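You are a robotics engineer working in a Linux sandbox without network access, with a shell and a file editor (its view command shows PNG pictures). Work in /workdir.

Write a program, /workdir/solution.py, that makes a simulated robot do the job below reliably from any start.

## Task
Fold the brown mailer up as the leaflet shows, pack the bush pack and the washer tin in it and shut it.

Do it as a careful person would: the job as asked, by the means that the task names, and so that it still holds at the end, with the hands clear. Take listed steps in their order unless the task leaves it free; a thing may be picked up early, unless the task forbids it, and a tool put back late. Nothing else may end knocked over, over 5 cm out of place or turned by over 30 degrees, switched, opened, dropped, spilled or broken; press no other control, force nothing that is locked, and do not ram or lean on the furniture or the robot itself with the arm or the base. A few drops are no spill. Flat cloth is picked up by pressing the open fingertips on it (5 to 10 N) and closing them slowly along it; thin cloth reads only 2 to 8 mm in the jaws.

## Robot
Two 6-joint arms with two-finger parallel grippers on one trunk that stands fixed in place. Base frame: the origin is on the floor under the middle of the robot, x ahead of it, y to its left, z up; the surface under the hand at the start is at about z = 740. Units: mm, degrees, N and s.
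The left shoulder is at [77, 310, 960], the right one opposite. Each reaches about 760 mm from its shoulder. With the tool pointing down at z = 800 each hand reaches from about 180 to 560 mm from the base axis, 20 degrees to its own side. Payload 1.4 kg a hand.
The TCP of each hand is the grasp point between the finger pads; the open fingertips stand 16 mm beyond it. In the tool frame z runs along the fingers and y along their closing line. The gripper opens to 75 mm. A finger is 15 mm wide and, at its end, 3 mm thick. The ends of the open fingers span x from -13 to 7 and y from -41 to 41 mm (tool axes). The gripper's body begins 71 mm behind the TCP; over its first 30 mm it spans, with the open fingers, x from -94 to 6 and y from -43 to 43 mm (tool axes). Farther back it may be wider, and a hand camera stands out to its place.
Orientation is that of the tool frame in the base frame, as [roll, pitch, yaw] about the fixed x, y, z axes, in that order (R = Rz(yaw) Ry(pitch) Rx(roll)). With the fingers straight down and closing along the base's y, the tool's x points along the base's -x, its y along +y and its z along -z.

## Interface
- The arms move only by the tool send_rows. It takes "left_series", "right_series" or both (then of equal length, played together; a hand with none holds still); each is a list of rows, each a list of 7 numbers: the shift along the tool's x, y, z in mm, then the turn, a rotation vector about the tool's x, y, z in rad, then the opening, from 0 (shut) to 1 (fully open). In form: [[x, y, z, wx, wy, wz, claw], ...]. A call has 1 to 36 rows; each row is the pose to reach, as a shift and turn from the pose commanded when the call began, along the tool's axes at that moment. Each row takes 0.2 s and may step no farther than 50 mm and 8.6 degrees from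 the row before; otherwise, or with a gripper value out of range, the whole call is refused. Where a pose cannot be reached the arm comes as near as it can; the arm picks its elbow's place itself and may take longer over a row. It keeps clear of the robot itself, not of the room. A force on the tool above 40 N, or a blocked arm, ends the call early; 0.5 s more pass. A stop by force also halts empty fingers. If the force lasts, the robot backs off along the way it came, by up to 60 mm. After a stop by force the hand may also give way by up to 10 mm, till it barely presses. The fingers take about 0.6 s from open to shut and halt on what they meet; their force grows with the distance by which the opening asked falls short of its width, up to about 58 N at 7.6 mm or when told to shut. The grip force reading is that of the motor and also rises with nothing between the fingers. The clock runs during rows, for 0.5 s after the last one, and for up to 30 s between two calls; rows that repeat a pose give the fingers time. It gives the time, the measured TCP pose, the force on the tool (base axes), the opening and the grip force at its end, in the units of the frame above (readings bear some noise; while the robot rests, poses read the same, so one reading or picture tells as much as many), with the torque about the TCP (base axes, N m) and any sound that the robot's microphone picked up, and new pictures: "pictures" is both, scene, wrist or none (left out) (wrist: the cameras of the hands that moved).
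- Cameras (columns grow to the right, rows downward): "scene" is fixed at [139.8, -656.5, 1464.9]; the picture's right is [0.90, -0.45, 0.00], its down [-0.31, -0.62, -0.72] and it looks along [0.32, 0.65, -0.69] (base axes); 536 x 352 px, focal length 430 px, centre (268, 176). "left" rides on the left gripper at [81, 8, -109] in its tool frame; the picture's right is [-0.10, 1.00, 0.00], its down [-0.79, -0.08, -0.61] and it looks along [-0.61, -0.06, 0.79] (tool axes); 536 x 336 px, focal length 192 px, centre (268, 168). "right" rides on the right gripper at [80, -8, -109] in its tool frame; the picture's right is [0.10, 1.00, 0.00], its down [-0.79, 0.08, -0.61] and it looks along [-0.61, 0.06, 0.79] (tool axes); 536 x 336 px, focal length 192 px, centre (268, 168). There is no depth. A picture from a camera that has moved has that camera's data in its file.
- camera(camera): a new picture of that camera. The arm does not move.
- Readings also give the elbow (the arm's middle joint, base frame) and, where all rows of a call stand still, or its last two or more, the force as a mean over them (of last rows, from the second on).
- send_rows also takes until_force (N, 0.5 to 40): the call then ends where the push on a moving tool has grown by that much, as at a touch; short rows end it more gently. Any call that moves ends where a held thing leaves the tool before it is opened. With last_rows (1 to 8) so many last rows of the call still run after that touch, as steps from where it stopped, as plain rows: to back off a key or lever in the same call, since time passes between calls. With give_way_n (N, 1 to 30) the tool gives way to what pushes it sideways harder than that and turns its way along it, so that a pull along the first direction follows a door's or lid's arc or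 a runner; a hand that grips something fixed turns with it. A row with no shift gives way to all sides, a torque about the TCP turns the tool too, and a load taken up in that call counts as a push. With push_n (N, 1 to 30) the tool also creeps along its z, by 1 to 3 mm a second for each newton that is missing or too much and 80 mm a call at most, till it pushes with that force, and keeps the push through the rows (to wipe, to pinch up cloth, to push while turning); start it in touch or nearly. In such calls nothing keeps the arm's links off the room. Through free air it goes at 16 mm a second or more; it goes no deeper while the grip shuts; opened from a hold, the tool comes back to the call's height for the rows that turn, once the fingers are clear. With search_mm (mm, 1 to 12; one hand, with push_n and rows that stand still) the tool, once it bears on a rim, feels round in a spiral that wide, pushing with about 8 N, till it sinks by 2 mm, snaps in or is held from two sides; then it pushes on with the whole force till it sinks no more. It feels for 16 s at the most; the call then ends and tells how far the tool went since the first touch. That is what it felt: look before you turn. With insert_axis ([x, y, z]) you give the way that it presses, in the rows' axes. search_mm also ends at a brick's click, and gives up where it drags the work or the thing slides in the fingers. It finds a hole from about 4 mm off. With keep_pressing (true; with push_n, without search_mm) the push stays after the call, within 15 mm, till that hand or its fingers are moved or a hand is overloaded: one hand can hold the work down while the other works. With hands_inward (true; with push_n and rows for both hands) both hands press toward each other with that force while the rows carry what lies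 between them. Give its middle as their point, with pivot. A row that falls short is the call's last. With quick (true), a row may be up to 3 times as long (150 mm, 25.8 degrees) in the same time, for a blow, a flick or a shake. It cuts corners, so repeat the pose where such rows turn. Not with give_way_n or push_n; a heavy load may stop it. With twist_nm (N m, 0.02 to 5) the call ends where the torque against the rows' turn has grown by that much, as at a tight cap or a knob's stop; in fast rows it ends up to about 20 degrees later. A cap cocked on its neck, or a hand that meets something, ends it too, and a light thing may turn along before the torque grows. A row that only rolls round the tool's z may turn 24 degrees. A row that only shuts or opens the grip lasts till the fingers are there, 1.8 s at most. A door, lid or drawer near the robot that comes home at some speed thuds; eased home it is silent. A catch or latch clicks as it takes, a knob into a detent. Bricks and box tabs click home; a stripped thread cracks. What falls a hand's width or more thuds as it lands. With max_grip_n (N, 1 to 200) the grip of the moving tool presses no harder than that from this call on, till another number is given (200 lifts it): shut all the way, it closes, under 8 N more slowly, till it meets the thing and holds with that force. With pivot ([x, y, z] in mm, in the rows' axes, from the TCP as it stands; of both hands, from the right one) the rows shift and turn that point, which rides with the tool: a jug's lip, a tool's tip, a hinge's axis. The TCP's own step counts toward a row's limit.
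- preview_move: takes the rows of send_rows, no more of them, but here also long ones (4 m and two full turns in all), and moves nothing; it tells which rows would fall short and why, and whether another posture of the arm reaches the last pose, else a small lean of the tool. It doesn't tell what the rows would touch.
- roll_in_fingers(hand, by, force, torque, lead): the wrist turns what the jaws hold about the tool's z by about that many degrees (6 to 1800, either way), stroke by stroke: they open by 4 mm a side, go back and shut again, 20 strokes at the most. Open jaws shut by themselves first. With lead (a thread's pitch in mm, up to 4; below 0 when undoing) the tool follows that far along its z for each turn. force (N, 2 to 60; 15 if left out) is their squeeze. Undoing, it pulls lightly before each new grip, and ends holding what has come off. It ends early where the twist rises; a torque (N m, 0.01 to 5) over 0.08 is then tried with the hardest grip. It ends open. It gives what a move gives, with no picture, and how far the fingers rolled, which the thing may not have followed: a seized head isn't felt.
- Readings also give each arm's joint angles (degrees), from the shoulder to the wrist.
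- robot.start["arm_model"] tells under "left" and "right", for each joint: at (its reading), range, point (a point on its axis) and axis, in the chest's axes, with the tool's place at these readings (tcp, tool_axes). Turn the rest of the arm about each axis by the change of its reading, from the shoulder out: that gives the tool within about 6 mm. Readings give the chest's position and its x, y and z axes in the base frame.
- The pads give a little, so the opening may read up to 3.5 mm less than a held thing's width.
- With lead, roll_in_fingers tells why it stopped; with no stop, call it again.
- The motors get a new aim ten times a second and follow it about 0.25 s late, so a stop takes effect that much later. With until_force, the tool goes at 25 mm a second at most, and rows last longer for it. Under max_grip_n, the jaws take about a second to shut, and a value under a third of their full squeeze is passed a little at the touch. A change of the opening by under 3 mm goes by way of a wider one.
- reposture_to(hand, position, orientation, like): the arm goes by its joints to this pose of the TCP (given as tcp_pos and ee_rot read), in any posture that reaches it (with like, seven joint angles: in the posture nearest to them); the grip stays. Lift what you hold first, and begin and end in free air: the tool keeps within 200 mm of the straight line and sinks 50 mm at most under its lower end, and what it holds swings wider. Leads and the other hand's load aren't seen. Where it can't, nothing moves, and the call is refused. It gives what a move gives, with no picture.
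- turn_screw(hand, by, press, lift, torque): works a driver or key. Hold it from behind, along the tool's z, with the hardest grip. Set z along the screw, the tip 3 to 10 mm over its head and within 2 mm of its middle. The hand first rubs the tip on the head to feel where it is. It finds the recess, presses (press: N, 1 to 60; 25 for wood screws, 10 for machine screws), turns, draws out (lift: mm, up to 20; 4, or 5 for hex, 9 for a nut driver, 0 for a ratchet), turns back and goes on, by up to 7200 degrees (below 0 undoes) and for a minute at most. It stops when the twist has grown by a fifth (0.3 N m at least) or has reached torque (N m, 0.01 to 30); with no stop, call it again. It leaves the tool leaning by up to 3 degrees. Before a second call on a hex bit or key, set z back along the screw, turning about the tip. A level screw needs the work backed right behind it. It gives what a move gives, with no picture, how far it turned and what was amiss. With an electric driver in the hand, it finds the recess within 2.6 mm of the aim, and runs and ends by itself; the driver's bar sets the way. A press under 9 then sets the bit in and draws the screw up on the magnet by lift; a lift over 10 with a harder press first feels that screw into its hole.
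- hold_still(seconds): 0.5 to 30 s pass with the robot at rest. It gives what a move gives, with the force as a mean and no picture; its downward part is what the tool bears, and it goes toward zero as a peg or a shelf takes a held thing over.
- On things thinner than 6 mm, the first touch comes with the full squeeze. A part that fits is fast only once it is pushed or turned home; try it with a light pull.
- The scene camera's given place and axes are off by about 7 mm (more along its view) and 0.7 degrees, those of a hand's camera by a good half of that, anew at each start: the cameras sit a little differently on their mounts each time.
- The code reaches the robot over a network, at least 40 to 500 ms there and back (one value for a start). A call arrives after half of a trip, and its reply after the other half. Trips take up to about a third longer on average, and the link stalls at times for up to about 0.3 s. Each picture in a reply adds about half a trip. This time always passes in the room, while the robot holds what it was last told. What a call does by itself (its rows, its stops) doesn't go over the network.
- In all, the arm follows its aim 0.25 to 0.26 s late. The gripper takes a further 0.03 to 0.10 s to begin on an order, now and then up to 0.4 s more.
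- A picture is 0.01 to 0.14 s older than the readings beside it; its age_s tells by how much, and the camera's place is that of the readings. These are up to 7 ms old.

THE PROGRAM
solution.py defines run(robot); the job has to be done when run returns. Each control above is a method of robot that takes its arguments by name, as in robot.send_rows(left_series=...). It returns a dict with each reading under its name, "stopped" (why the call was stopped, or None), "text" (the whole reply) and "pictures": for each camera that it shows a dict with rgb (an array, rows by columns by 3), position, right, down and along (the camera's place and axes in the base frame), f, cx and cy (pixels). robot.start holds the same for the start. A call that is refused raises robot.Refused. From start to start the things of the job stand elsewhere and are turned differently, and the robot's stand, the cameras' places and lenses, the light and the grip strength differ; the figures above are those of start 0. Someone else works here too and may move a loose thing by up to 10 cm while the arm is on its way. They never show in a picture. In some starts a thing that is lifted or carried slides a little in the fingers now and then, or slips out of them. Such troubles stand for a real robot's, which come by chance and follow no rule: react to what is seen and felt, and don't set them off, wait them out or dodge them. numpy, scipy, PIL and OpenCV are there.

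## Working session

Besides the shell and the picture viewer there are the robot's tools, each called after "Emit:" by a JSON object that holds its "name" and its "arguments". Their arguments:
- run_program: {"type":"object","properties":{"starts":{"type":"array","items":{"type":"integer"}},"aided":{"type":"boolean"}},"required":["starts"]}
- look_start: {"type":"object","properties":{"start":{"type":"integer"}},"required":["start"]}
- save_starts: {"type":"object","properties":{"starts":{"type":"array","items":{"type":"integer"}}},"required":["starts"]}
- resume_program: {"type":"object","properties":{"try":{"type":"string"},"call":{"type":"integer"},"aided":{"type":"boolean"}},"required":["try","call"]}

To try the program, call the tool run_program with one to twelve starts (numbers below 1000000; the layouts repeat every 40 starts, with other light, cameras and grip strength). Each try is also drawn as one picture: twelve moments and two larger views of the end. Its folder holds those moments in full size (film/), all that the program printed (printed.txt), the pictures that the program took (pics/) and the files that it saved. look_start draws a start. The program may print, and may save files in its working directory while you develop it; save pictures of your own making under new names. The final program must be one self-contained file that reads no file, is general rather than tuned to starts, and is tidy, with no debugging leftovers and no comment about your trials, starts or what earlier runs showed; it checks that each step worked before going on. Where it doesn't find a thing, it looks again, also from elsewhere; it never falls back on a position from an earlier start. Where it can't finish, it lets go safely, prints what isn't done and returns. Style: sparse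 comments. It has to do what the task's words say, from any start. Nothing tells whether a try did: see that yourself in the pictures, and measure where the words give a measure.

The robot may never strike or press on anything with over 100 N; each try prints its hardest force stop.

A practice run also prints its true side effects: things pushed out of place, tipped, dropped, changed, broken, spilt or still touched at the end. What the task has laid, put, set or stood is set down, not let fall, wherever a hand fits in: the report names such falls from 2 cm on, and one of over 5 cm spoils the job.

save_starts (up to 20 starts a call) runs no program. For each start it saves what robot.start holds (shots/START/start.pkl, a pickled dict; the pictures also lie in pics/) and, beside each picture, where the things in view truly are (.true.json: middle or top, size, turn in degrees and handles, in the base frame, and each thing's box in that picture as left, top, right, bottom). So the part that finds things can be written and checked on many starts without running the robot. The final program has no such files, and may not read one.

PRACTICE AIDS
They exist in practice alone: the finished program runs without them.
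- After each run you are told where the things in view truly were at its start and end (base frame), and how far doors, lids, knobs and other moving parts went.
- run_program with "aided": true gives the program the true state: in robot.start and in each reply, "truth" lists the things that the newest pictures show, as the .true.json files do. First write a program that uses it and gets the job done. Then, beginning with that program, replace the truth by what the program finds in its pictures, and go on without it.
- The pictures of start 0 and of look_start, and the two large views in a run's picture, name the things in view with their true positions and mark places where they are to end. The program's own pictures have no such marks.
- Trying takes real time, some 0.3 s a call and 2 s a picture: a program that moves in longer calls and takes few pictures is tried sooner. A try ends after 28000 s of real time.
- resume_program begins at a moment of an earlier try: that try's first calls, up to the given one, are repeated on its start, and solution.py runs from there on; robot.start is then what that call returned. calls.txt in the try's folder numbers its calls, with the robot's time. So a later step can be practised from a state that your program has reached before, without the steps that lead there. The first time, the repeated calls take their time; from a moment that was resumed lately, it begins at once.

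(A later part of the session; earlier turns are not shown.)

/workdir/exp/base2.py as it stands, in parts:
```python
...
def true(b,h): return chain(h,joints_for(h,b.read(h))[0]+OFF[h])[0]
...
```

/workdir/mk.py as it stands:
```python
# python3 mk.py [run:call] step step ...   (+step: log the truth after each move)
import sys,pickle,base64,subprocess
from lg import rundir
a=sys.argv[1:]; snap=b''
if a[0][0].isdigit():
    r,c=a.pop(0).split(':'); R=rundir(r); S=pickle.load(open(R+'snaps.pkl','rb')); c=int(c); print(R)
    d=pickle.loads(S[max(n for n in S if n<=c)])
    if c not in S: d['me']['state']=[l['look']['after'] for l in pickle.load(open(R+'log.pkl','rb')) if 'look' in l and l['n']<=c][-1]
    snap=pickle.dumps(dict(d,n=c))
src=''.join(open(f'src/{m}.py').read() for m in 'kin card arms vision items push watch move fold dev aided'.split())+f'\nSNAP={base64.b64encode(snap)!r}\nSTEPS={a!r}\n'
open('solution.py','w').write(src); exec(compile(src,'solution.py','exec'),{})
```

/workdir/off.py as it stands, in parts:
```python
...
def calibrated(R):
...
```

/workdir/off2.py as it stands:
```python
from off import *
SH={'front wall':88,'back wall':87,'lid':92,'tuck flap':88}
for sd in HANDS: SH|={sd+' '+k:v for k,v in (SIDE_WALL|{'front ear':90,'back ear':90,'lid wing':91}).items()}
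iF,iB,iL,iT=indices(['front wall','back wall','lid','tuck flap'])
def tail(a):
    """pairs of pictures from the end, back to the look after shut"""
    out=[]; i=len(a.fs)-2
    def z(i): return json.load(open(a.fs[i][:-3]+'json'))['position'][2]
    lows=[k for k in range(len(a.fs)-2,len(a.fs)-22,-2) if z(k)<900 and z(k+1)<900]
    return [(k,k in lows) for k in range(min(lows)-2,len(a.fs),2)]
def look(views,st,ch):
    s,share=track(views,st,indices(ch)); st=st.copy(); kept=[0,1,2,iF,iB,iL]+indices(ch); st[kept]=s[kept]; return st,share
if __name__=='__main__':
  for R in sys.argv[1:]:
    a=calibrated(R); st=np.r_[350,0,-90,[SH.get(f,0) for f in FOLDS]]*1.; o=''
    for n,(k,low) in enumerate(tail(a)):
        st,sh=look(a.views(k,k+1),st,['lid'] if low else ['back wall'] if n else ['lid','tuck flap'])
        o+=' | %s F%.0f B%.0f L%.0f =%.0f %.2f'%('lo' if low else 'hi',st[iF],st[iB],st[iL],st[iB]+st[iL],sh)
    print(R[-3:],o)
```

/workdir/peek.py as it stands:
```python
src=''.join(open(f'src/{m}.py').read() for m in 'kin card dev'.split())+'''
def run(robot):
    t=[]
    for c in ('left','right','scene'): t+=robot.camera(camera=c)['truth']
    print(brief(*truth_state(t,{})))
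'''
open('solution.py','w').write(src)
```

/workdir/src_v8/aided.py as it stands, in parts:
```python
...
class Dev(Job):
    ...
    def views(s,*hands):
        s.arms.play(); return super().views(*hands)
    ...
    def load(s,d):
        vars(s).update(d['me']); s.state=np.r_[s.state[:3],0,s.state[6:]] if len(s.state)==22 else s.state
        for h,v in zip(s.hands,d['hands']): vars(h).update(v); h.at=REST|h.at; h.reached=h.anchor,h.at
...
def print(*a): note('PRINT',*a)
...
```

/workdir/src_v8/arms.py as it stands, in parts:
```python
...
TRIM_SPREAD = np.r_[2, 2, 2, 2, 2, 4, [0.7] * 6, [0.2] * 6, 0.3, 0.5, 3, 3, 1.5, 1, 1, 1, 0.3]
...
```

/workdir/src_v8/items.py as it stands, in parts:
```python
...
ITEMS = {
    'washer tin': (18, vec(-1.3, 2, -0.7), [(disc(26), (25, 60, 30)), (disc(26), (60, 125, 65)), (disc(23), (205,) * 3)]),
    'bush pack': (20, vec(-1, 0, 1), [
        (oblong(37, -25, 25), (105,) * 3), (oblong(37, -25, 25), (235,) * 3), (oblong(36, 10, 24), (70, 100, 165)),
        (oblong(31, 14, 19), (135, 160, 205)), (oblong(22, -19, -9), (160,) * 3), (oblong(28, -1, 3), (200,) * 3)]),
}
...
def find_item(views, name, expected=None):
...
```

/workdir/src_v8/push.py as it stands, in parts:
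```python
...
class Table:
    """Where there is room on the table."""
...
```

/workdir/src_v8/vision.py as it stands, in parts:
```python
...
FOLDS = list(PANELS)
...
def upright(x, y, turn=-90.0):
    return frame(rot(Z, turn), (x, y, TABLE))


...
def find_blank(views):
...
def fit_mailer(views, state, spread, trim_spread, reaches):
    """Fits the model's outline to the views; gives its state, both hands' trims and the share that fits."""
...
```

View /workdir/v/a.png

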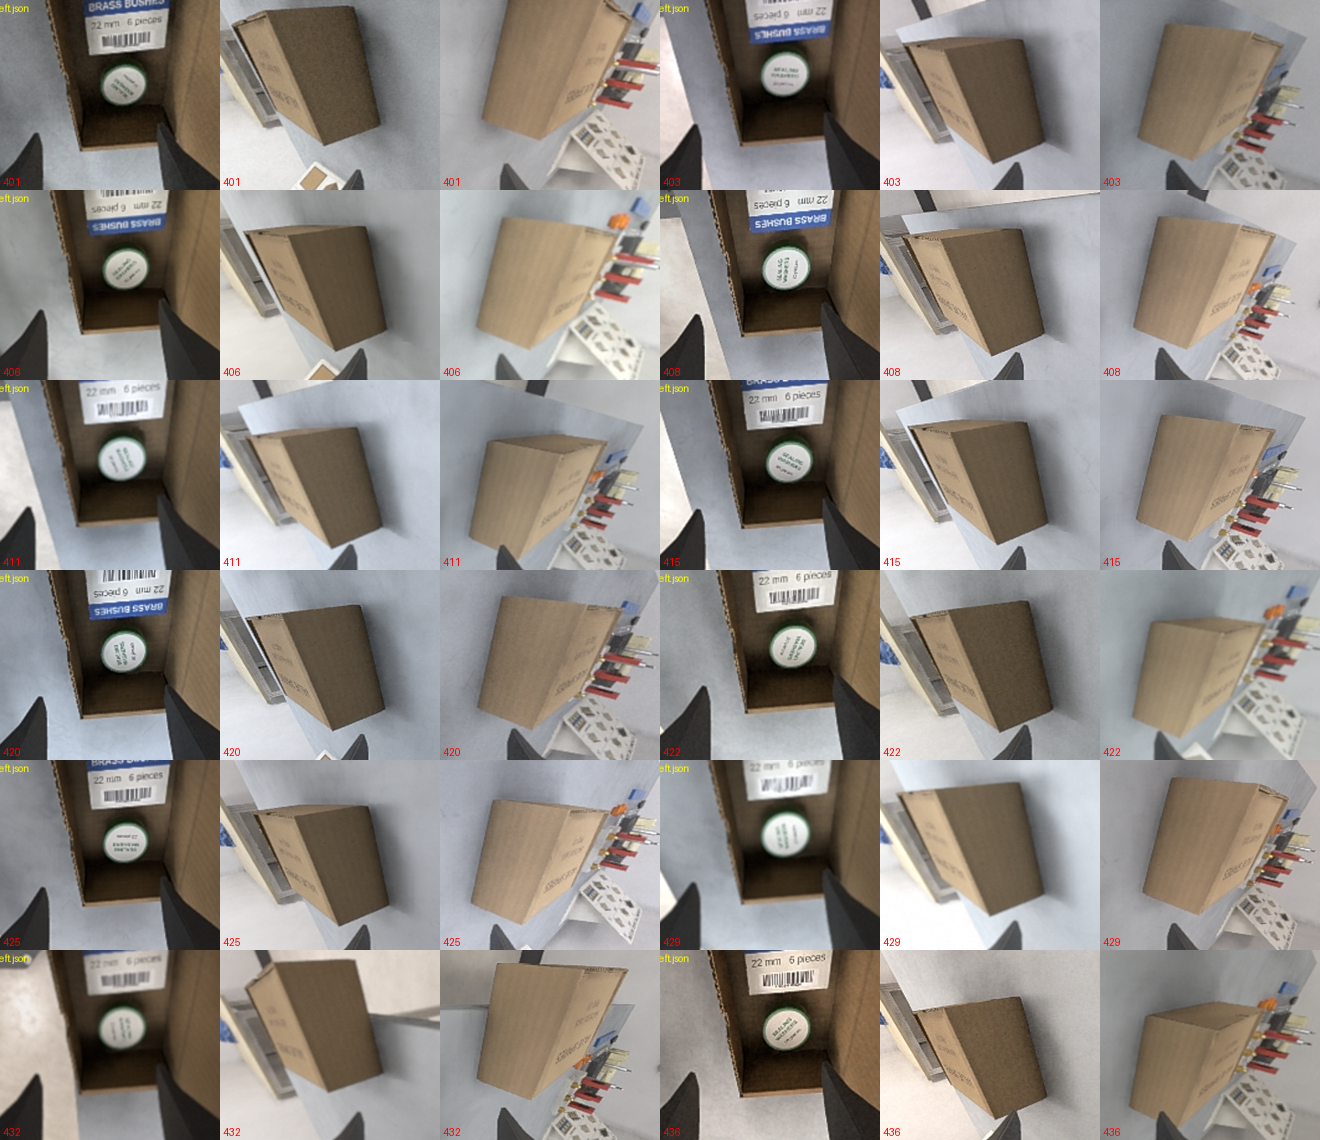

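View /workdir/runs/086_start422/film.png

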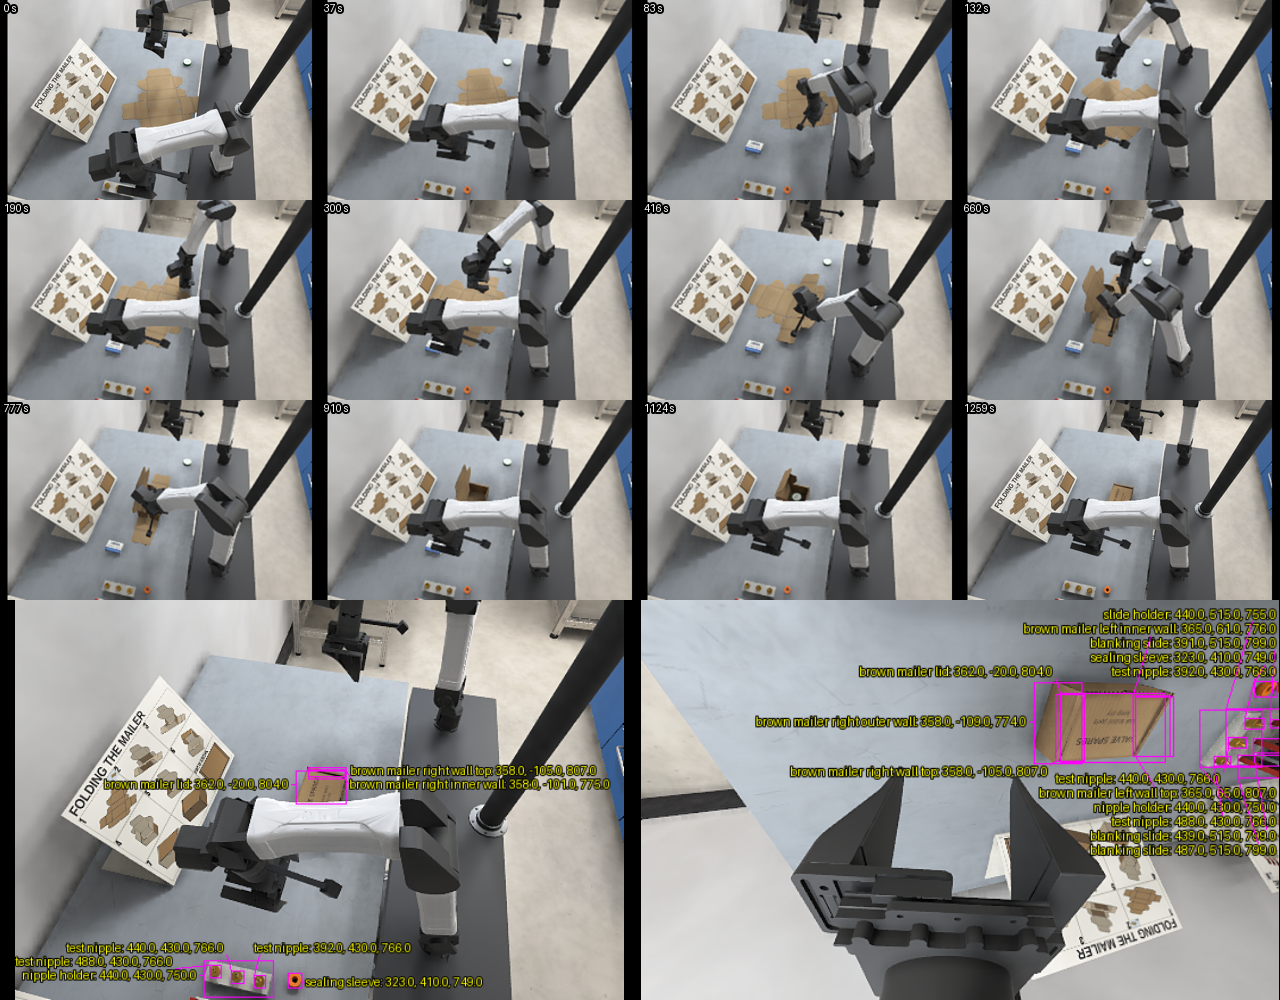

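View /workdir/runs/086_start406/film.png

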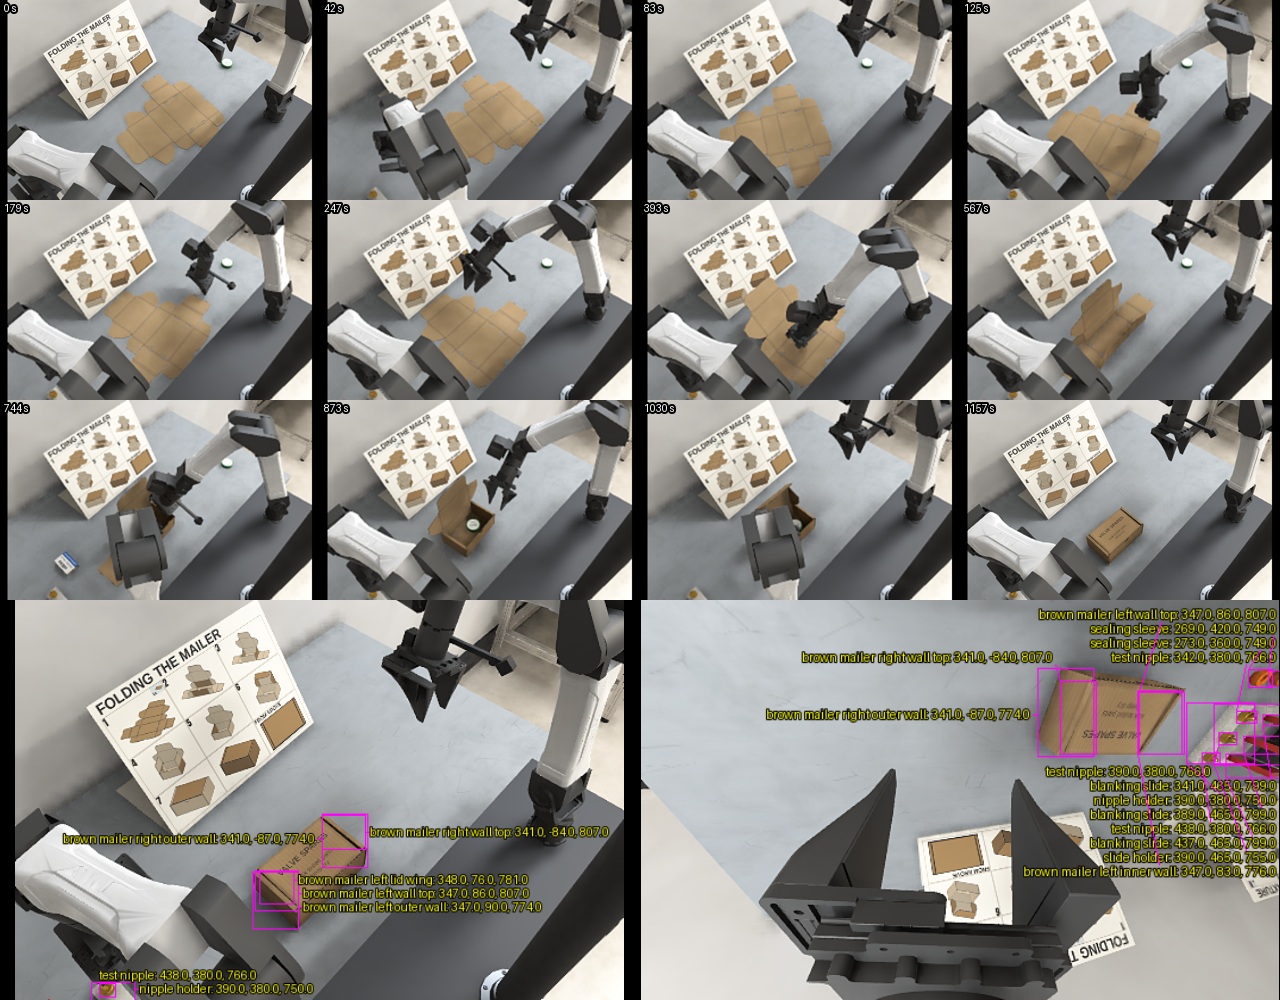

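View /workdir/runs/086_start432/film.png

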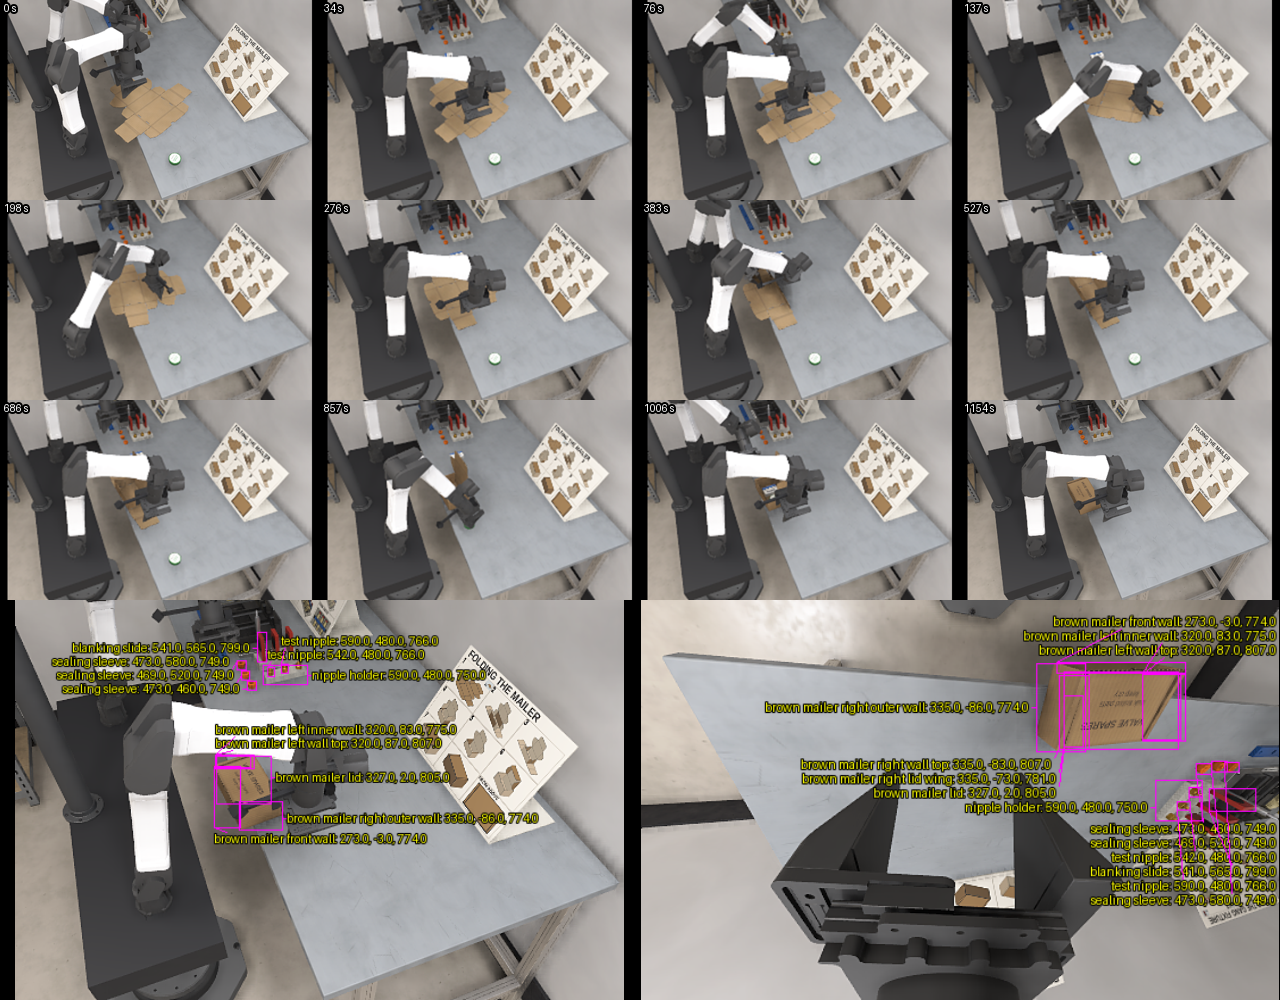

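```bash
cd /workdir && python3 - <<'E'
import glob,json,collections
d=collections.defaultdict(set)
for f in glob.glob('shots/*/**/*.true.json',recursive=True):
    s=int(f.split('/')[1]); T=json.load(open(f)); T=T if isinstance(T,list) else T.get('things',[])
    xs=[t['centre'][0] for t in T if t['name']=='nipple holder']
    if xs: d[round(xs[0]-290)].add(s%40)
for k in sorted(d): print(k,sorted(d[k]))
print('unknown',sorted(set(range(40))-set().union(*d.values())))
E
cat > off4.py <<'E'
from off2 import *
for R in sys.argv[1:]:
    a=calibrated(R); views=sum((a.views(i,i+1) for i in range(2,16,2)),[])
    st=fit_mailer(views,find_blank(views),np.r_[30,30,10,[0]*len(FOLDS)],0*TRIM_SPREAD,(14,8,4))[0]
    t=Table(views,upright(*st[:3]),[find_item(views,n) for n in ITEMS])
    st=np.r_[350,0,-90,[SH.get(f,0) for f in FOLDS]]*1.; o='near %.0f far %.0f'%(t.near,t.far)
    for n,(k,low) in enumerate(tail(a)):
        st,sh=look(a.views(k)+a.views(k+1) if low else a.views(k,k+1),st,['lid'] if low else ['back wall'] if n else ['lid','tuck flap'])
        o+=' | %s x%.0f %.0f'%('lo' if low else 'hi',st[0],st[iB]+st[iL])
    print(R[-3:],o)
E
export OMP_NUM_THREADS=1 OPENBLAS_NUM_THREADS=1; ls -d runs/086_* | xargs -n 6 -P 2 python3 off4.py 2>&1 | grep -v ^runs; sed -n 93,106p src/fold.py
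```

```text
100 [6, 14]
150 [16, 31]
200 [0, 19]
250 [7, 13, 15, 26, 28]
300 [24, 33, 34]
unknown [1, 2, 3, 4, 5, 8, 9, 10, 11, 12, 17, 18, 20, 21, 22, 23, 25, 27, 29, 30, 32, 35, 36, 37, 38, 39]
401 near 137 far 557 | hi x326 176 | lo x324 193 | hi x326 195 | hi x326 196 | lo x324 190
403 near 268 far 755 | hi x353 175 | lo x351 174 | hi x352 178 | hi x353 175 | lo x351 176
406 near 189 far 609 | hi x351 175 | lo x350 175 | hi x350 175 | hi x350 181 | lo x350 175
408 near 272 far 782 | hi x354 175 | lo x354 176 | hi x352 177 | hi x354 175 | lo x353 176
411 near 272 far 776 | hi x368 175 | lo x366 177 | hi x367 178 | hi x367 175 | lo x365 177
415 near 264 far 772 | hi x353 175 | lo x352 177 | hi x352 178 | hi x354 175 | lo x352 178
420 near 240 far 676 | hi x350 175 | lo x348 176 | hi x350 178 | hi x350 175 | lo x349 176
422 near 216 far 647 | hi x359 175 | lo x358 177 | hi x358 179 | hi x359 182 | lo x359 176
425 near 228 far 649 | hi x353 175 | lo x352 176 | hi x352 177 | hi x353 175 | lo x352 176
429 near 216 far 705 | hi x346 175 | lo x345 175 | hi x342 175 | hi x344 176 | lo x343 173
432 near 328 far 833 | hi x336 173 | lo x334 176 | hi x332 177 | hi x336 185 | lo x333 174
436 near 232 far 671 | hi x372 174 | lo x371 176 | hi x370 177 | hi x371 181 | lo x371 176
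        self.release(other)

    def pinch_front(self, hand):
        self.approach(hand, x=70, y=-60, z=130, out=48, spin=90, gap=45)
        hand.to(x=31, y=-54, z=85).to(step=15, z=42).ease_shut()
        self.play()

    def leave_front(self, hand):
        self.rest(hand.to(gap=40).dwell(1).to(z=90, x=hand.at['x'] + 30).to(z=140, x=130))

    def draw_to_bench(self, hand):
        self.pinch_front(hand)
        self.leave_front(hand.carry(self.bench, 15).dwell(2))
```

```bash
cd /workdir && cat > off4.py <<'E'
from off2 import *
for R in sys.argv[1:]:
  try:
    a=calibrated(R); views=sum((a.views(i,i+1) for i in range(2,16,2)),[])
    st=fit_mailer(views,find_blank(views),np.r_[30,30,10,[0]*len(FOLDS)],0*TRIM_SPREAD,(14,8,4))[0]
    t=Table(views,upright(*st[:3]),[find_item(views,n) for n in ITEMS]); o='near %.0f far %.0f'%(t.near,t.far)
    k=tail(a)[0][0]
    st=np.r_[370,0,-90,[(SH|{'lid':0,'tuck flap':45}).get(f,0) for f in FOLDS]]*1.
    for j in (k-6,k-4,k-2):
        s,sh=look(a.views(j,j+1),st,['lid']); o+=' | (%.0f %.0f %.0f) L%.0f %.2f'%(*s[:3],s[iL],sh)
    st=np.r_[350,0,-90,[SH.get(f,0) for f in FOLDS]]*1.
    s,sh=look(a.views(k,k+1),st,['lid']); o+=' -> (%.0f %.0f %.0f)'%(*s[:3],)
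    print(o,R[5:8],R[-3:],int(R.split('start')[1])%40)
  except Exception as e: print('runs',R,repr(e))
E
export OMP_NUM_THREADS=1 OPENBLAS_NUM_THREADS=1; ls -d runs/086_* runs/082_* runs/079_* runs/076_* | xargs -n 24 -P 2 python3 off4.py 2>&1 | grep -v ^runs | sort
```

```text
near 137 far 557 | (378 4 -90) L-1 0.91 | (331 1 -89) L-1 0.87 | (332 1 -90) L-3 0.85 -> (326 3 -91) 086 401 1
near 138 far 558 | (375 6 -89) L-0 0.93 | (329 2 -89) L0 0.88 | (329 2 -90) L-0 0.85 -> (322 2 -91) 076 241 1
near 164 far 584 | (384 8 -84) L-1 0.91 | (361 1 -90) L-2 0.87 | (362 2 -89) L-3 0.83 -> (353 -1 -92) 082 365 5
near 189 far 609 | (369 6 -86) L-2 0.81 | (371 6 -85) L-2 0.84 | (373 8 -85) L-3 0.83 -> (366 5 -87) 079 326 6
near 189 far 609 | (382 13 -87) L0 0.93 | (366 1 -90) L-1 0.91 | (366 -1 -90) L-3 0.86 -> (355 -2 -93) 076 246 6
near 189 far 609 | (386 4 -89) L-1 0.94 | (362 3 -89) L-1 0.93 | (362 3 -90) L-2 0.81 -> (351 0 -93) 086 406 6
near 196 far 616 | (375 7 -90) L-2 0.82 | (376 7 -90) L-2 0.95 | (376 7 -90) L-2 0.76 -> (368 2 -93) 082 374 14
near 208 far 628 | (384 5 -85) L-4 0.79 | (365 2 -89) L-2 0.96 | (365 2 -90) L-3 0.80 -> (355 -1 -92) 079 351 31
near 209 far 629 | (382 -2 -88) L-1 0.92 | (360 -1 -90) L-1 0.96 | (360 -1 -90) L-1 0.84 -> (350 -3 -93) 076 311 31
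near 209 far 629 | (387 -6 -86) L-1 0.92 | (360 -3 -91) L-1 0.97 | (359 -3 -91) L-1 0.83 -> (352 -3 -89) 076 271 31
near 212 far 701 | (383 0 -89) L-0 0.94 | (364 -1 -90) L-1 0.96 | (364 -1 -90) L-2 0.91 -> (357 0 -91) 076 250 10
near 212 far 704 | (388 -1 -89) L-0 0.93 | (363 1 -90) L-1 0.94 | (363 0 -90) L-1 0.87 -> (353 -1 -94) 079 330 10
near 216 far 647 | (381 2 -91) L-0 0.92 | (366 1 -90) L-2 0.96 | (366 2 -90) L-1 0.86 -> (359 -1 -91) 086 422 22
near 216 far 705 | (364 4 -87) L-0 0.84 | (365 3 -88) L-1 0.90 | (366 2 -88) L-4 0.84 -> (360 2 -91) 079 349 29
near 216 far 705 | (381 3 -90) L-1 0.91 | (359 1 -90) L-2 0.93 | (359 1 -90) L-2 0.83 -> (346 0 -94) 086 429 29
near 220 far 696 | (375 6 -91) L-2 0.83 | (376 5 -91) L-2 0.96 | (376 4 -91) L-4 0.83 -> (368 3 -94) 082 377 17
near 224 far 654 | (379 1 -89) L0 0.94 | (363 -0 -90) L-2 0.96 | (364 1 -90) L-2 0.85 -> (356 -3 -92) 082 362 2
near 224 far 712 | (379 7 -89) L-2 0.91 | (361 3 -89) L-2 0.95 | (362 3 -90) L-3 0.83 -> (358 2 -90) 082 399 39
near 227 far 647 | (391 10 -87) L0 0.91 | (362 1 -90) L-1 0.95 | (363 1 -90) L-1 0.86 -> (350 -1 -93) 076 262 22
near 228 far 649 | (386 1 -84) L-0 0.92 | (360 2 -89) L-1 0.95 | (361 2 -89) L-2 0.87 -> (353 2 -92) 086 425 25
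near 228 far 650 | (387 1 -87) L-1 0.83 | (364 -1 -90) L-2 0.93 | (365 -2 -91) L-3 0.82 -> (354 1 -94) 076 265 25
near 232 far 651 | (392 -1 -89) L-1 0.85 | (360 3 -89) L-1 0.97 | (360 3 -90) L-1 0.83 -> (356 2 -91) 076 256 16
near 232 far 652 | (369 -4 -85) L-2 0.76 | (370 -2 -84) L1 0.90 | (370 -4 -84) L-3 0.90 -> (362 -5 -87) 079 336 16
near 232 far 671 | (376 -6 -86) L-3 0.78 | (377 -2 -86) L-1 0.95 | (377 -2 -86) L-2 0.78 -> (372 -7 -88) 086 436 36
near 232 far 698 | (374 -8 -88) L-2 0.80 | (375 -6 -88) L-2 0.95 | (375 -6 -88) L-2 0.86 -> (370 -8 -90) 082 360 0
near 232 far 701 | (385 -4 -84) L1 0.92 | (359 -0 -90) L-1 0.94 | (358 -1 -90) L-1 0.84 -> (350 -2 -93) 082 398 38
near 236 far 664 | (375 -0 -85) L-3 0.80 | (376 1 -84) L-2 0.75 | (377 -0 -85) L-4 0.80 -> (366 -1 -88) 076 244 4
near 240 far 675 | (383 3 -84) L-1 0.87 | (362 1 -89) L-1 0.95 | (363 -0 -89) L-3 0.83 -> (354 1 -92) 082 380 20
near 240 far 676 | (388 -3 -84) L-0 0.89 | (358 -4 -90) L-0 0.97 | (357 -6 -91) L-1 0.86 -> (350 -6 -92) 086 420 20
near 255 far 675 | (383 1 -89) L-2 0.90 | (364 1 -90) L-1 0.94 | (365 2 -90) L-3 0.84 -> (358 3 -92) 079 356 36
near 255 far 675 | (386 -1 -87) L-3 0.90 | (361 2 -89) L-2 0.92 | (362 2 -89) L-3 0.83 -> (351 1 -92) 076 276 36
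near 264 far 754 | (386 0 -89) L0 0.92 | (360 1 -90) L-0 0.95 | (360 0 -90) L-2 0.94 -> (348 -2 -94) 079 343 23
near 264 far 772 | (387 -2 -85) L-1 0.95 | (360 -1 -90) L-2 0.93 | (359 -2 -91) L-2 0.90 -> (353 -4 -93) 086 415 15
near 268 far 734 | (387 -5 -86) L-1 0.87 | (359 -2 -90) L-1 0.93 | (358 -3 -91) L-1 0.83 -> (349 -3 -90) 082 367 7
near 268 far 755 | (375 -5 -84) L1 0.93 | (358 1 -90) L-1 0.95 | (357 0 -90) L-1 0.86 -> (353 -1 -93) 079 323 3
near 268 far 755 | (380 -0 -84) L-2 0.87 | (361 -2 -90) L-2 0.94 | (361 -4 -91) L-2 0.92 -> (353 -5 -93) 086 403 3
near 272 far 767 | (386 -9 -88) L-1 0.87 | (361 -2 -90) L-1 0.93 | (360 -2 -91) L-0 0.85 -> (357 -3 -91) 079 329 9
near 272 far 776 | (377 -4 -88) L-3 0.84 | (377 -3 -88) L-2 0.94 | (377 -5 -88) L-4 0.84 -> (368 -7 -90) 086 411 11
near 272 far 776 | (390 -1 -88) L-0 0.87 | (361 1 -90) L-1 0.94 | (360 1 -90) L-0 0.83 -> (353 -2 -92) 076 251 11
near 272 far 782 | (382 1 -91) L-1 0.95 | (362 -1 -90) L-2 0.94 | (362 2 -90) L-0 0.81 -> (354 -2 -93) 086 408 8
near 276 far 778 | (389 -4 -84) L-0 0.82 | (357 -2 -90) L-0 0.90 | (356 -3 -90) L-0 0.88 -> (351 -4 -92) 082 387 27
near 284 far 755 | (385 1 -88) L-2 0.86 | (359 0 -90) L-2 0.90 | (360 -1 -90) L-3 0.88 -> (354 2 -92) 082 373 13
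near 284 far 757 | (362 -1 -90) L-3 0.83 | (336 0 -94) L39 0.88 | (335 -5 -94) L39 0.81 -> (325 -6 -94) 079 333 13
near 316 far 781 | (389 3 -87) L0 0.89 | (375 3 -89) L-1 0.95 | (375 1 -90) L-3 0.78 -> (368 -1 -92) 079 344 24
near 316 far 799 | (371 1 -90) L-1 0.82 | (371 2 -90) L-2 0.95 | (371 -1 -91) L-5 0.81 -> (367 0 -93) 082 394 34
near 328 far 833 | (381 2 -84) L-2 0.84 | (382 1 -85) L-2 0.91 | (383 0 -85) L-4 0.83 -> (336 -6 -88) 086 432 32
near 328 far 833 | (387 2 -86) L-2 0.75 | (387 4 -85) L-1 0.76 | (390 1 -85) L-3 0.76 -> (382 0 -89) 076 272 32
```

```bash
cd /workdir && tail -78 runs/086_start432/calls.txt | head -42 | awk '{printf "%s:%s:%s ",$1,$2,substr($4,1,4)}'; cat > mksnap.py <<'E'
# python3 mksnap.py rundir call : snap just before the lid is shut
from off2 import *
import types
R,c=sys.argv[1],int(sys.argv[2]); a=calibrated(R)
d=pickle.loads(pickle.load(open('runs/078_start276/snaps.pkl','rb'))[611])
for h,v in zip(d['hands'],a.hands):
    for k in('trim','mount','table_tint'): h[k]=getattr(v,k)
views=sum((a.views(i,i+1) for i in range(2,16,2)),[])
st=fit_mailer(views,find_blank(views),np.r_[30,30,10,[0]*len(FOLDS)],0*TRIM_SPREAD,(14,8,4))[0]
d['me']['table']=types.SimpleNamespace(**vars(Table(views,upright(*st[:3]),[find_item(views,n) for n in ITEMS])))
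k=tail(a)[0][0]-4; st=np.r_[370,0,-90,[(SH|{'lid':0,'tuck flap':45}).get(f,0) for f in FOLDS]]*1.
d['me']['state']=look(a.views(k,k+1),st,['lid','tuck flap'])[0]; print(d['me']['state'])
pickle.dump({c:pickle.dumps(d)},open(R+'/snaps.pkl','wb'))
E
```

```text
523:992.4:send 524:993.3:repo 525:998.2:send 526:999.2:repo 527:1000.4:hold 528:1000.6:came 529:1000.8:came 530:1004.5:send 531:1005.7:hold 532:1005.9:came 533:1006.1:came 534:1010.3:send 535:1019.0:send 536:1027.7:hold 537:1034.0:send 538:1035.0:repo 539:1039.9:send 540:1040.9:repo 541:1042.1:hold 542:1042.3:came 543:1042.5:came 544:1045.1:send 545:1046.3:hold 546:1046.4:came 547:1046.7:came 548:1049.0:send 549:1056.0:send 550:1057.6:send 551:1059.7:send 552:1061.8:send 553:1063.4:send 554:1064.5:send 555:1065.7:send 556:1066.6:send 557:1068.7:send 558:1071.5:send 559:1084.2:hold 560:1086.3:send 561:1089.6:send 562:1090.7:repo 563:1091.6:repo 564:1092.8:hold 
```

```bash
cd /workdir && python3 mksnap.py runs/086_start432 543 && python3 mk.py 86s432:543 'park(L)' 'park(R)' '+shut(R,L)' 'inspect("lid")'
```

```text
[382.1   1.3 -84.8   0.   89.3  85.4  -1.9  48.6  90.   90.   90.   80.  100.   91.   90.   90.   90.   80.  100.   91. ]
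runs/086_start432/
```

Emit:
{"name": "resume_program", "arguments": {"try": "086_start432", "call": 543, "aided": true}}

```text
start 432: the program ran to its end; ended at 1100 s after 29 calls; force stops 0; side effects: none; picture: runs/087_start432/film.png
truly, at the start (base frame, mm): brown mailer middle [450.0, -125.0, 741.0], turned 24.0 degrees; bush pack middle [443.0, 304.0, 750.0], turned 71.0 degrees; brown mailer inside top [449.0, -121.0, 743.0], turned 24.0 degrees; washer tin middle [427.0, -416.0, 749.0], turned -143.0 degrees; brown mailer tuck flap middle [347.0, 105.0, 741.0], turned to -0.0 degrees (shut 90.0, open 0.0); brown mailer lid middle [380.0, 31.0, 741.0], turned to -0.0 degrees (shut 90.0, open 0.0); brown mailer left lid wing middle [288.0, -10.0, 741.0], turned to 0.0 degrees (shut 90.0, open 0.0); brown mailer right lid wing middle [472.0, 73.0, 741.0], turned to 0.0 degrees (shut 90.0, open 0.0); brown mailer left wall top middle [307.0, -189.0, 741.0], turned to -0.0 degrees (shut 90.0, open 0.0); brown mailer left inner wall middle [275.0, -204.0, 741.0], turned to -0.0 degrees (shut 90.0, open 0.0); brown mailer back wall middle [415.0, -46.0, 741.0], turned to -0.0 degrees (shut 90.0, open 0.0); brown mailer left outer wall middle [340.0, -175.0, 741.0], turned to -0.0 degrees (shut 90.0, open 0.0); brown mailer left back ear middle [316.0, -92.0, 741.0], turned to 0.0 degrees (shut 90.0, open 0.0); brown mailer left front ear middle [386.0, -247.0, 741.0], turned to -0.0 degrees (shut 90.0, open 0.0); brown mailer right back ear middle [515.0, -3.0, 741.0], turned to 0.0 degrees (shut 90.0, open 0.0); brown mailer front wall middle [485.0, -204.0, 741.0], turned to -0.0 degrees (shut 90.0, open 0.0)
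truly, at the end (base frame, mm): brown mailer left wall top middle [363.0, 94.0, 807.0], turned to 85.2 degrees (shut 90.0, open 0.0); brown mailer right wall top middle [372.0, -77.0, 807.0], turned to 81.7 degrees (shut 90.0, open 0.0); brown mailer left outer wall middle [363.0, 97.0, 774.0], turned to 89.6 degrees (shut 90.0, open 0.0); brown mailer right outer wall middle [372.0, -80.0, 774.0], turned to 89.6 degrees (shut 90.0, open 0.0); brown mailer left inner wall middle [363.0, 90.0, 775.0], turned to 94.1 degrees (shut 90.0, open 0.0); brown mailer right inner wall middle [372.0, -73.0, 776.0], turned to 97.6 degrees (shut 90.0, open 0.0); sealing sleeve middle [473.0, 460.0, 749.0], turned -90.0 degrees; sealing sleeve middle [469.0, 520.0, 749.0], turned -90.0 degrees; test nipple middle [542.0, 480.0, 766.0], turned -90.0 degrees; brown mailer lid middle [369.0, 8.0, 804.0], turned to 92.8 degrees (shut 90.0, open 0.0); brown mailer front wall middle [311.0, 6.0, 774.0], turned to 86.4 degrees (shut 90.0, open 0.0); brown mailer tuck flap middle [317.0, 6.0, 773.0], turned to 86.6 degrees (shut 90.0, open 0.0); blanking slide middle [541.0, 565.0, 799.0], turned -90.0 degrees; test nipple middle [590.0, 480.0, 766.0], turned -90.0 degrees; sealing sleeve middle [473.0, 580.0, 749.0], turned -90.0 degrees; nipple holder middle [590.0, 480.0, 750.0], turned -90.0 degrees
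truly, parts that move: brown mailer tuck flap turns from 90 (shut) to 0 (open) degrees: -0 at the start, -0 to 121.6 on the way, 86.6 at the end; brown mailer lid turns from 90 (shut) to 0 (open) degrees: -0 at the start, -2.5 to 92.9 on the way, 92.8 at the end; brown mailer left lid wing turns from 90 (shut) to 0 (open) degrees: 0 at the start, 0 to 161.5 on the way, 94.3 at the end; brown mailer right lid wing turns from 90 (shut) to 0 (open) degrees: 0 at the start, 0 to 161.2 on the way, 94.6 at the end; brown mailer left wall top turns from 90 (shut) to 0 (open) degrees: -0 at the start, -0.8 to 98.9 on the way, 85.2 at the end; brown mailer left inner wall turns from 90 (shut) to 0 (open) degrees: -0 at the start, -0 to 120.9 on the way, 94.1 at the end; brown mailer back wall turns from 90 (shut) to 0 (open) degrees: -0 at the start, -0 to 149.9 on the way, 89.7 at the end; brown mailer left outer wall turns from 90 (shut) to 0 (open) degrees: -0 at the start, -0.3 to 90.4 on the way, 89.6 at the end
```

```bash
cd /workdir && cat runs/087*/out.txt
```

```text
== park(L) @ 543 t 1042
== park(R) @ 545 t 1045
== +shut(R,L) @ 547 t 1047
551 look 0.79 (373.8 11.1 0.1 y-83.8 t0) F90 B83 Tk48 rfe90 rbe90 rO90 rT80 rI99 rW95 lfe90 lbe90 lO90 lT85 lI94 lW96 | err [13,9,-1] F=86 B=88 Lid=-5 lT=80 lI=100 lW=91
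  552 (374.0 11.0 0.0 y-83.6 t0)  | l e[1,0,1] F[0,5,-3] op0
  553 (374.1 11.2 0.0 y-83.7 t0) B90 Lid14 Tk121 | r e[1,4,-2] F[3,-3,1] op42
  554 (374.0 11.1 -0.0 y-83.7 t0) Lid18 | r e[2,9,0] F[-1,4,3] op42
  555 (373.9 11.1 0.0 y-83.8 t0) Lid29 | r e[1,10,1] F[-1,4,4] op42
  556 (373.9 11.2 0.0 y-83.8 t0) Lid40 Tk116 | r e[1,8,1] F[-1,3,3] op42
  557 (373.9 11.1 -0.0 y-83.7 t0) Lid49 | r e[1,8,2] F[0,2,3] op42
  558 (374.0 11.1 0.0 y-83.7 t0) Lid57 | r e[1,7,3] F[-1,1,3] op42
  559 (374.4 11.4 0.1 y-83.7 t0) Lid65 Tk114 | r e[1,6,4] F[1,-1,4] op42
  560 (375.7 11.9 0.0 y-83.5 t0)  | r e[1,7,4] F[2,-4,4] op42
  561 (368.9 9.1 0.0 y-86.6 t0) F86 Lid79 Tk98 | r e[1,1,-2] F[0,-1,2] op75
  562 (368.1 8.8 0.0 y-86.8 t0) Lid93 Tk86 | r e[7,3,-3] F[1,1,14] op75
  564 (367.3 8.5 0.1 y-87.1 t0)  | r e[1,1,-2] F[0,1,-2] op75
== inspect("lid") @ 568 t 1096
571 look 0.71  | err [375,0,-89] Lid=120 Tk=49 lT=80 lI=100
== end @ 572 t 1100
```

```bash
cd /workdir && for r in 087_start432 086_start411 086_start425; do tail -62 runs/$r/calls.txt | awk '{printf "%s:%.1f:%s ",$1,$2-p,substr($4,1,1); p=$2}' | cut -c1-700; echo; done; python3 peek.py
```

```text
511:961.3:s 512:0.9:r 513:1.2:h 514:0.1:c 515:0.3:c 516:3.9:s 517:1.2:h 518:0.1:c 519:0.3:c 520:3.9:s 521:5.9:s 522:8.7:h 523:4.6:s 524:0.9:r 525:4.9:s 526:1.0:r 527:1.2:h 528:0.2:c 529:0.2:c 530:3.7:s 531:1.2:h 532:0.2:c 533:0.2:c 534:4.2:s 535:8.7:s 536:8.7:h 537:6.3:s 538:1.0:r 539:4.9:s 540:1.0:r 541:1.2:h 542:0.2:c 543:0.2:c 544:1.0:r 545:1.2:h 546:1.1:r 547:1.2:h 548:2.1:s 549:1.2:h 550:0.1:c 551:0.3:c 552:2.3:s 553:7.3:s 554:1.2:s 555:1.8:s 556:1.3:s 557:1.2:s 558:1.3:s 559:1.3:s 560:1.1:s 561:2.2:s 562:3.1:s 563:12.9:h 564:2.1:s 565:3.5:s 566:1.0:r 567:1.0:r 568:1.2:h 569:1.2:h 570:0.1:c 571:0.3:c 572:1.4:h 

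488:999.3:r 489:1.2:h 490:0.3:c 491:0.4:c 492:2.6:s 493:1.3:h 494:0.2:c 495:0.4:c 496:2.6:s 497:7.2:s 498:1.1:s 499:1.2:s 500:1.2:s 501:1.0:s 502:1.2:s 503:1.1:s 504:1.2:s 505:1.0:s 506:2.1:s 507:3.2:s 508:12.8:h 509:2.2:s 510:3.4:s 511:1.0:r 512:1.0:r 513:1.3:h 514:0.3:c 515:0.3:c 516:2.3:s 517:1.2:h 518:0.3:c 519:2.1:s 520:1.0:r 521:1.9:s 522:1.3:h 523:0.2:c 524:2.1:s 525:1.0:r 526:3.3:s 527:1.2:h 528:0.3:c 529:0.4:c 530:2.4:s 531:4.9:s 532:3.0:s 533:8.8:h 534:6.4:s 535:1.0:r 536:1.0:r 537:1.3:h 538:0.2:c 539:0.4:c 540:2.2:s 541:1.2:h 542:0.3:c 543:2.3:s 544:1.0:r 545:1.9:s 546:1.3:h 547:0.2:c 548:2.2:s 549:0.9:r 

494:929.4:s 495:1.0:r 496:1.1:h 497:0.2:c 498:0.3:c 499:2.2:s 500:1.2:h 501:0.2:c 502:0.2:c 503:2.3:s 504:6.9:s 505:1.1:s 506:1.0:s 507:1.1:s 508:1.1:s 509:1.1:s 510:1.0:s 511:0.9:s 512:2.2:s 513:2.7:s 514:12.6:h 515:2.1:s 516:3.3:s 517:0.9:r 518:0.9:r 519:1.2:h 520:0.1:c 521:0.3:c 522:2.1:s 523:1.2:h 524:0.1:c 525:2.0:s 526:0.9:r 527:1.9:s 528:1.1:h 529:0.2:c 530:2.0:s 531:0.9:r 532:3.5:s 533:1.2:h 534:0.2:c 535:0.2:c 536:2.3:s 537:4.9:s 538:3.0:s 539:8.7:h 540:6.3:s 541:0.9:r 542:1.0:r 543:1.1:h 544:0.2:c 545:0.3:c 546:2.1:s 547:1.1:h 548:0.2:c 549:2.0:s 550:0.8:r 551:1.9:s 552:1.2:h 553:0.2:c 554:1.9:s 555:0.9:r 
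```

Emit:
{"name": "resume_program", "arguments": {"try": "086_start432", "call": 557, "aided": true}}

```text
start 432: the program ran to its end; ended at 1070 s after 3 calls; force stops 0; side effects: mailer front is still touched; mailer lid is still touched; picture: runs/088_start432/film.png
truly, at the start (base frame, mm): brown mailer middle [450.0, -125.0, 741.0], turned 24.0 degrees; bush pack middle [443.0, 304.0, 750.0], turned 71.0 degrees; brown mailer inside top [449.0, -121.0, 743.0], turned 24.0 degrees; washer tin middle [427.0, -416.0, 749.0], turned -143.0 degrees; brown mailer tuck flap middle [347.0, 105.0, 741.0], turned to -0.0 degrees (shut 90.0, open 0.0); brown mailer lid middle [380.0, 31.0, 741.0], turned to -0.0 degrees (shut 90.0, open 0.0); brown mailer left lid wing middle [288.0, -10.0, 741.0], turned to 0.0 degrees (shut 90.0, open 0.0); brown mailer right lid wing middle [472.0, 73.0, 741.0], turned to 0.0 degrees (shut 90.0, open 0.0); brown mailer left wall top middle [307.0, -189.0, 741.0], turned to -0.0 degrees (shut 90.0, open 0.0); brown mailer left inner wall middle [275.0, -204.0, 741.0], turned to -0.0 degrees (shut 90.0, open 0.0); brown mailer back wall middle [415.0, -46.0, 741.0], turned to -0.0 degrees (shut 90.0, open 0.0); brown mailer left outer wall middle [340.0, -175.0, 741.0], turned to -0.0 degrees (shut 90.0, open 0.0); brown mailer left back ear middle [316.0, -92.0, 741.0], turned to 0.0 degrees (shut 90.0, open 0.0); brown mailer left front ear middle [386.0, -247.0, 741.0], turned to -0.0 degrees (shut 90.0, open 0.0); brown mailer right back ear middle [515.0, -3.0, 741.0], turned to 0.0 degrees (shut 90.0, open 0.0); brown mailer front wall middle [485.0, -204.0, 741.0], turned to -0.0 degrees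 (shut 90.0, open 0.0)
truly, at the end (base frame, mm): brown mailer middle [349.0, 10.0, 741.0], turned -87.0 degrees; brown mailer tuck flap middle [299.0, 7.0, 819.0], turned to 99.9 degrees (shut 90.0, open 0.0); brown mailer lid middle [353.0, 10.0, 827.0], turned to 65.8 degrees (shut 90.0, open 0.0); brown mailer back wall middle [402.0, 12.0, 774.0], turned to 91.2 degrees (shut 90.0, open 0.0); brown mailer front wall middle [291.0, 7.0, 773.0], turned to 83.0 degrees (shut 90.0, open 0.0); brown mailer right lid wing middle [347.0, -65.0, 805.0], turned to 94.7 degrees (shut 90.0, open 0.0); brown mailer right wall top middle [353.0, -75.0, 807.0], turned to 81.8 degrees (shut 90.0, open 0.0); brown mailer right inner wall middle [353.0, -72.0, 776.0], turned to 97.5 degrees (shut 90.0, open 0.0); brown mailer right front ear middle [319.0, -77.0, 775.0], turned to 89.5 degrees (shut 90.0, open 0.0); brown mailer left lid wing middle [341.0, 84.0, 805.0], turned to 94.9 degrees (shut 90.0, open 0.0); brown mailer right outer wall middle [353.0, -79.0, 774.0], turned to 89.6 degrees (shut 90.0, open 0.0); brown mailer left outer wall middle [345.0, 98.0, 774.0], turned to 89.6 degrees (shut 90.0, open 0.0); brown mailer left wall top middle [345.0, 95.0, 807.0], turned to 85.3 degrees (shut 90.0, open 0.0); sealing sleeve middle [473.0, 460.0, 749.0], turned -90.0 degrees
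truly, parts that move: brown mailer tuck flap turns from 90 (shut) to 0 (open) degrees: -0 at the start, -0 to 127.8 on the way, 99.9 at the end; brown mailer lid turns from 90 (shut) to 0 (open) degrees: -0 at the start, -0 to 65.8 on the way, 65.8 at the end; brown mailer left lid wing turns from 90 (shut) to 0 (open) degrees: 0 at the start, 0 to 95.7 on the way, 94.9 at the end; brown mailer right lid wing turns from 90 (shut) to 0 (open) degrees: 0 at the start, 0 to 94.8 on the way, 94.7 at the end; brown mailer left wall top turns from 90 (shut) to 0 (open) degrees: -0 at the start, -0 to 85.3 on the way, 85.3 at the end; brown mailer left inner wall turns from 90 (shut) to 0 (open) degrees: -0 at the start, -0 to 94.1 on the way, 94.1 at the end; brown mailer back wall turns from 90 (shut) to 0 (open) degrees: -0 at the start, -0 to 91.2 on the way, 91.2 at the end; brown mailer left outer wall turns from 90 (shut) to 0 (open) degrees: -0 at the start, -0 to 89.6 on the way, 89.6 at the end
(349.0 9.7 -0.1 y-87.3 t0) F83 B91 Lid66 Tk100 rfe90 rO90 rT82 rI98 rW95 lbe90 lO90 lT85 lI94 lW95
```

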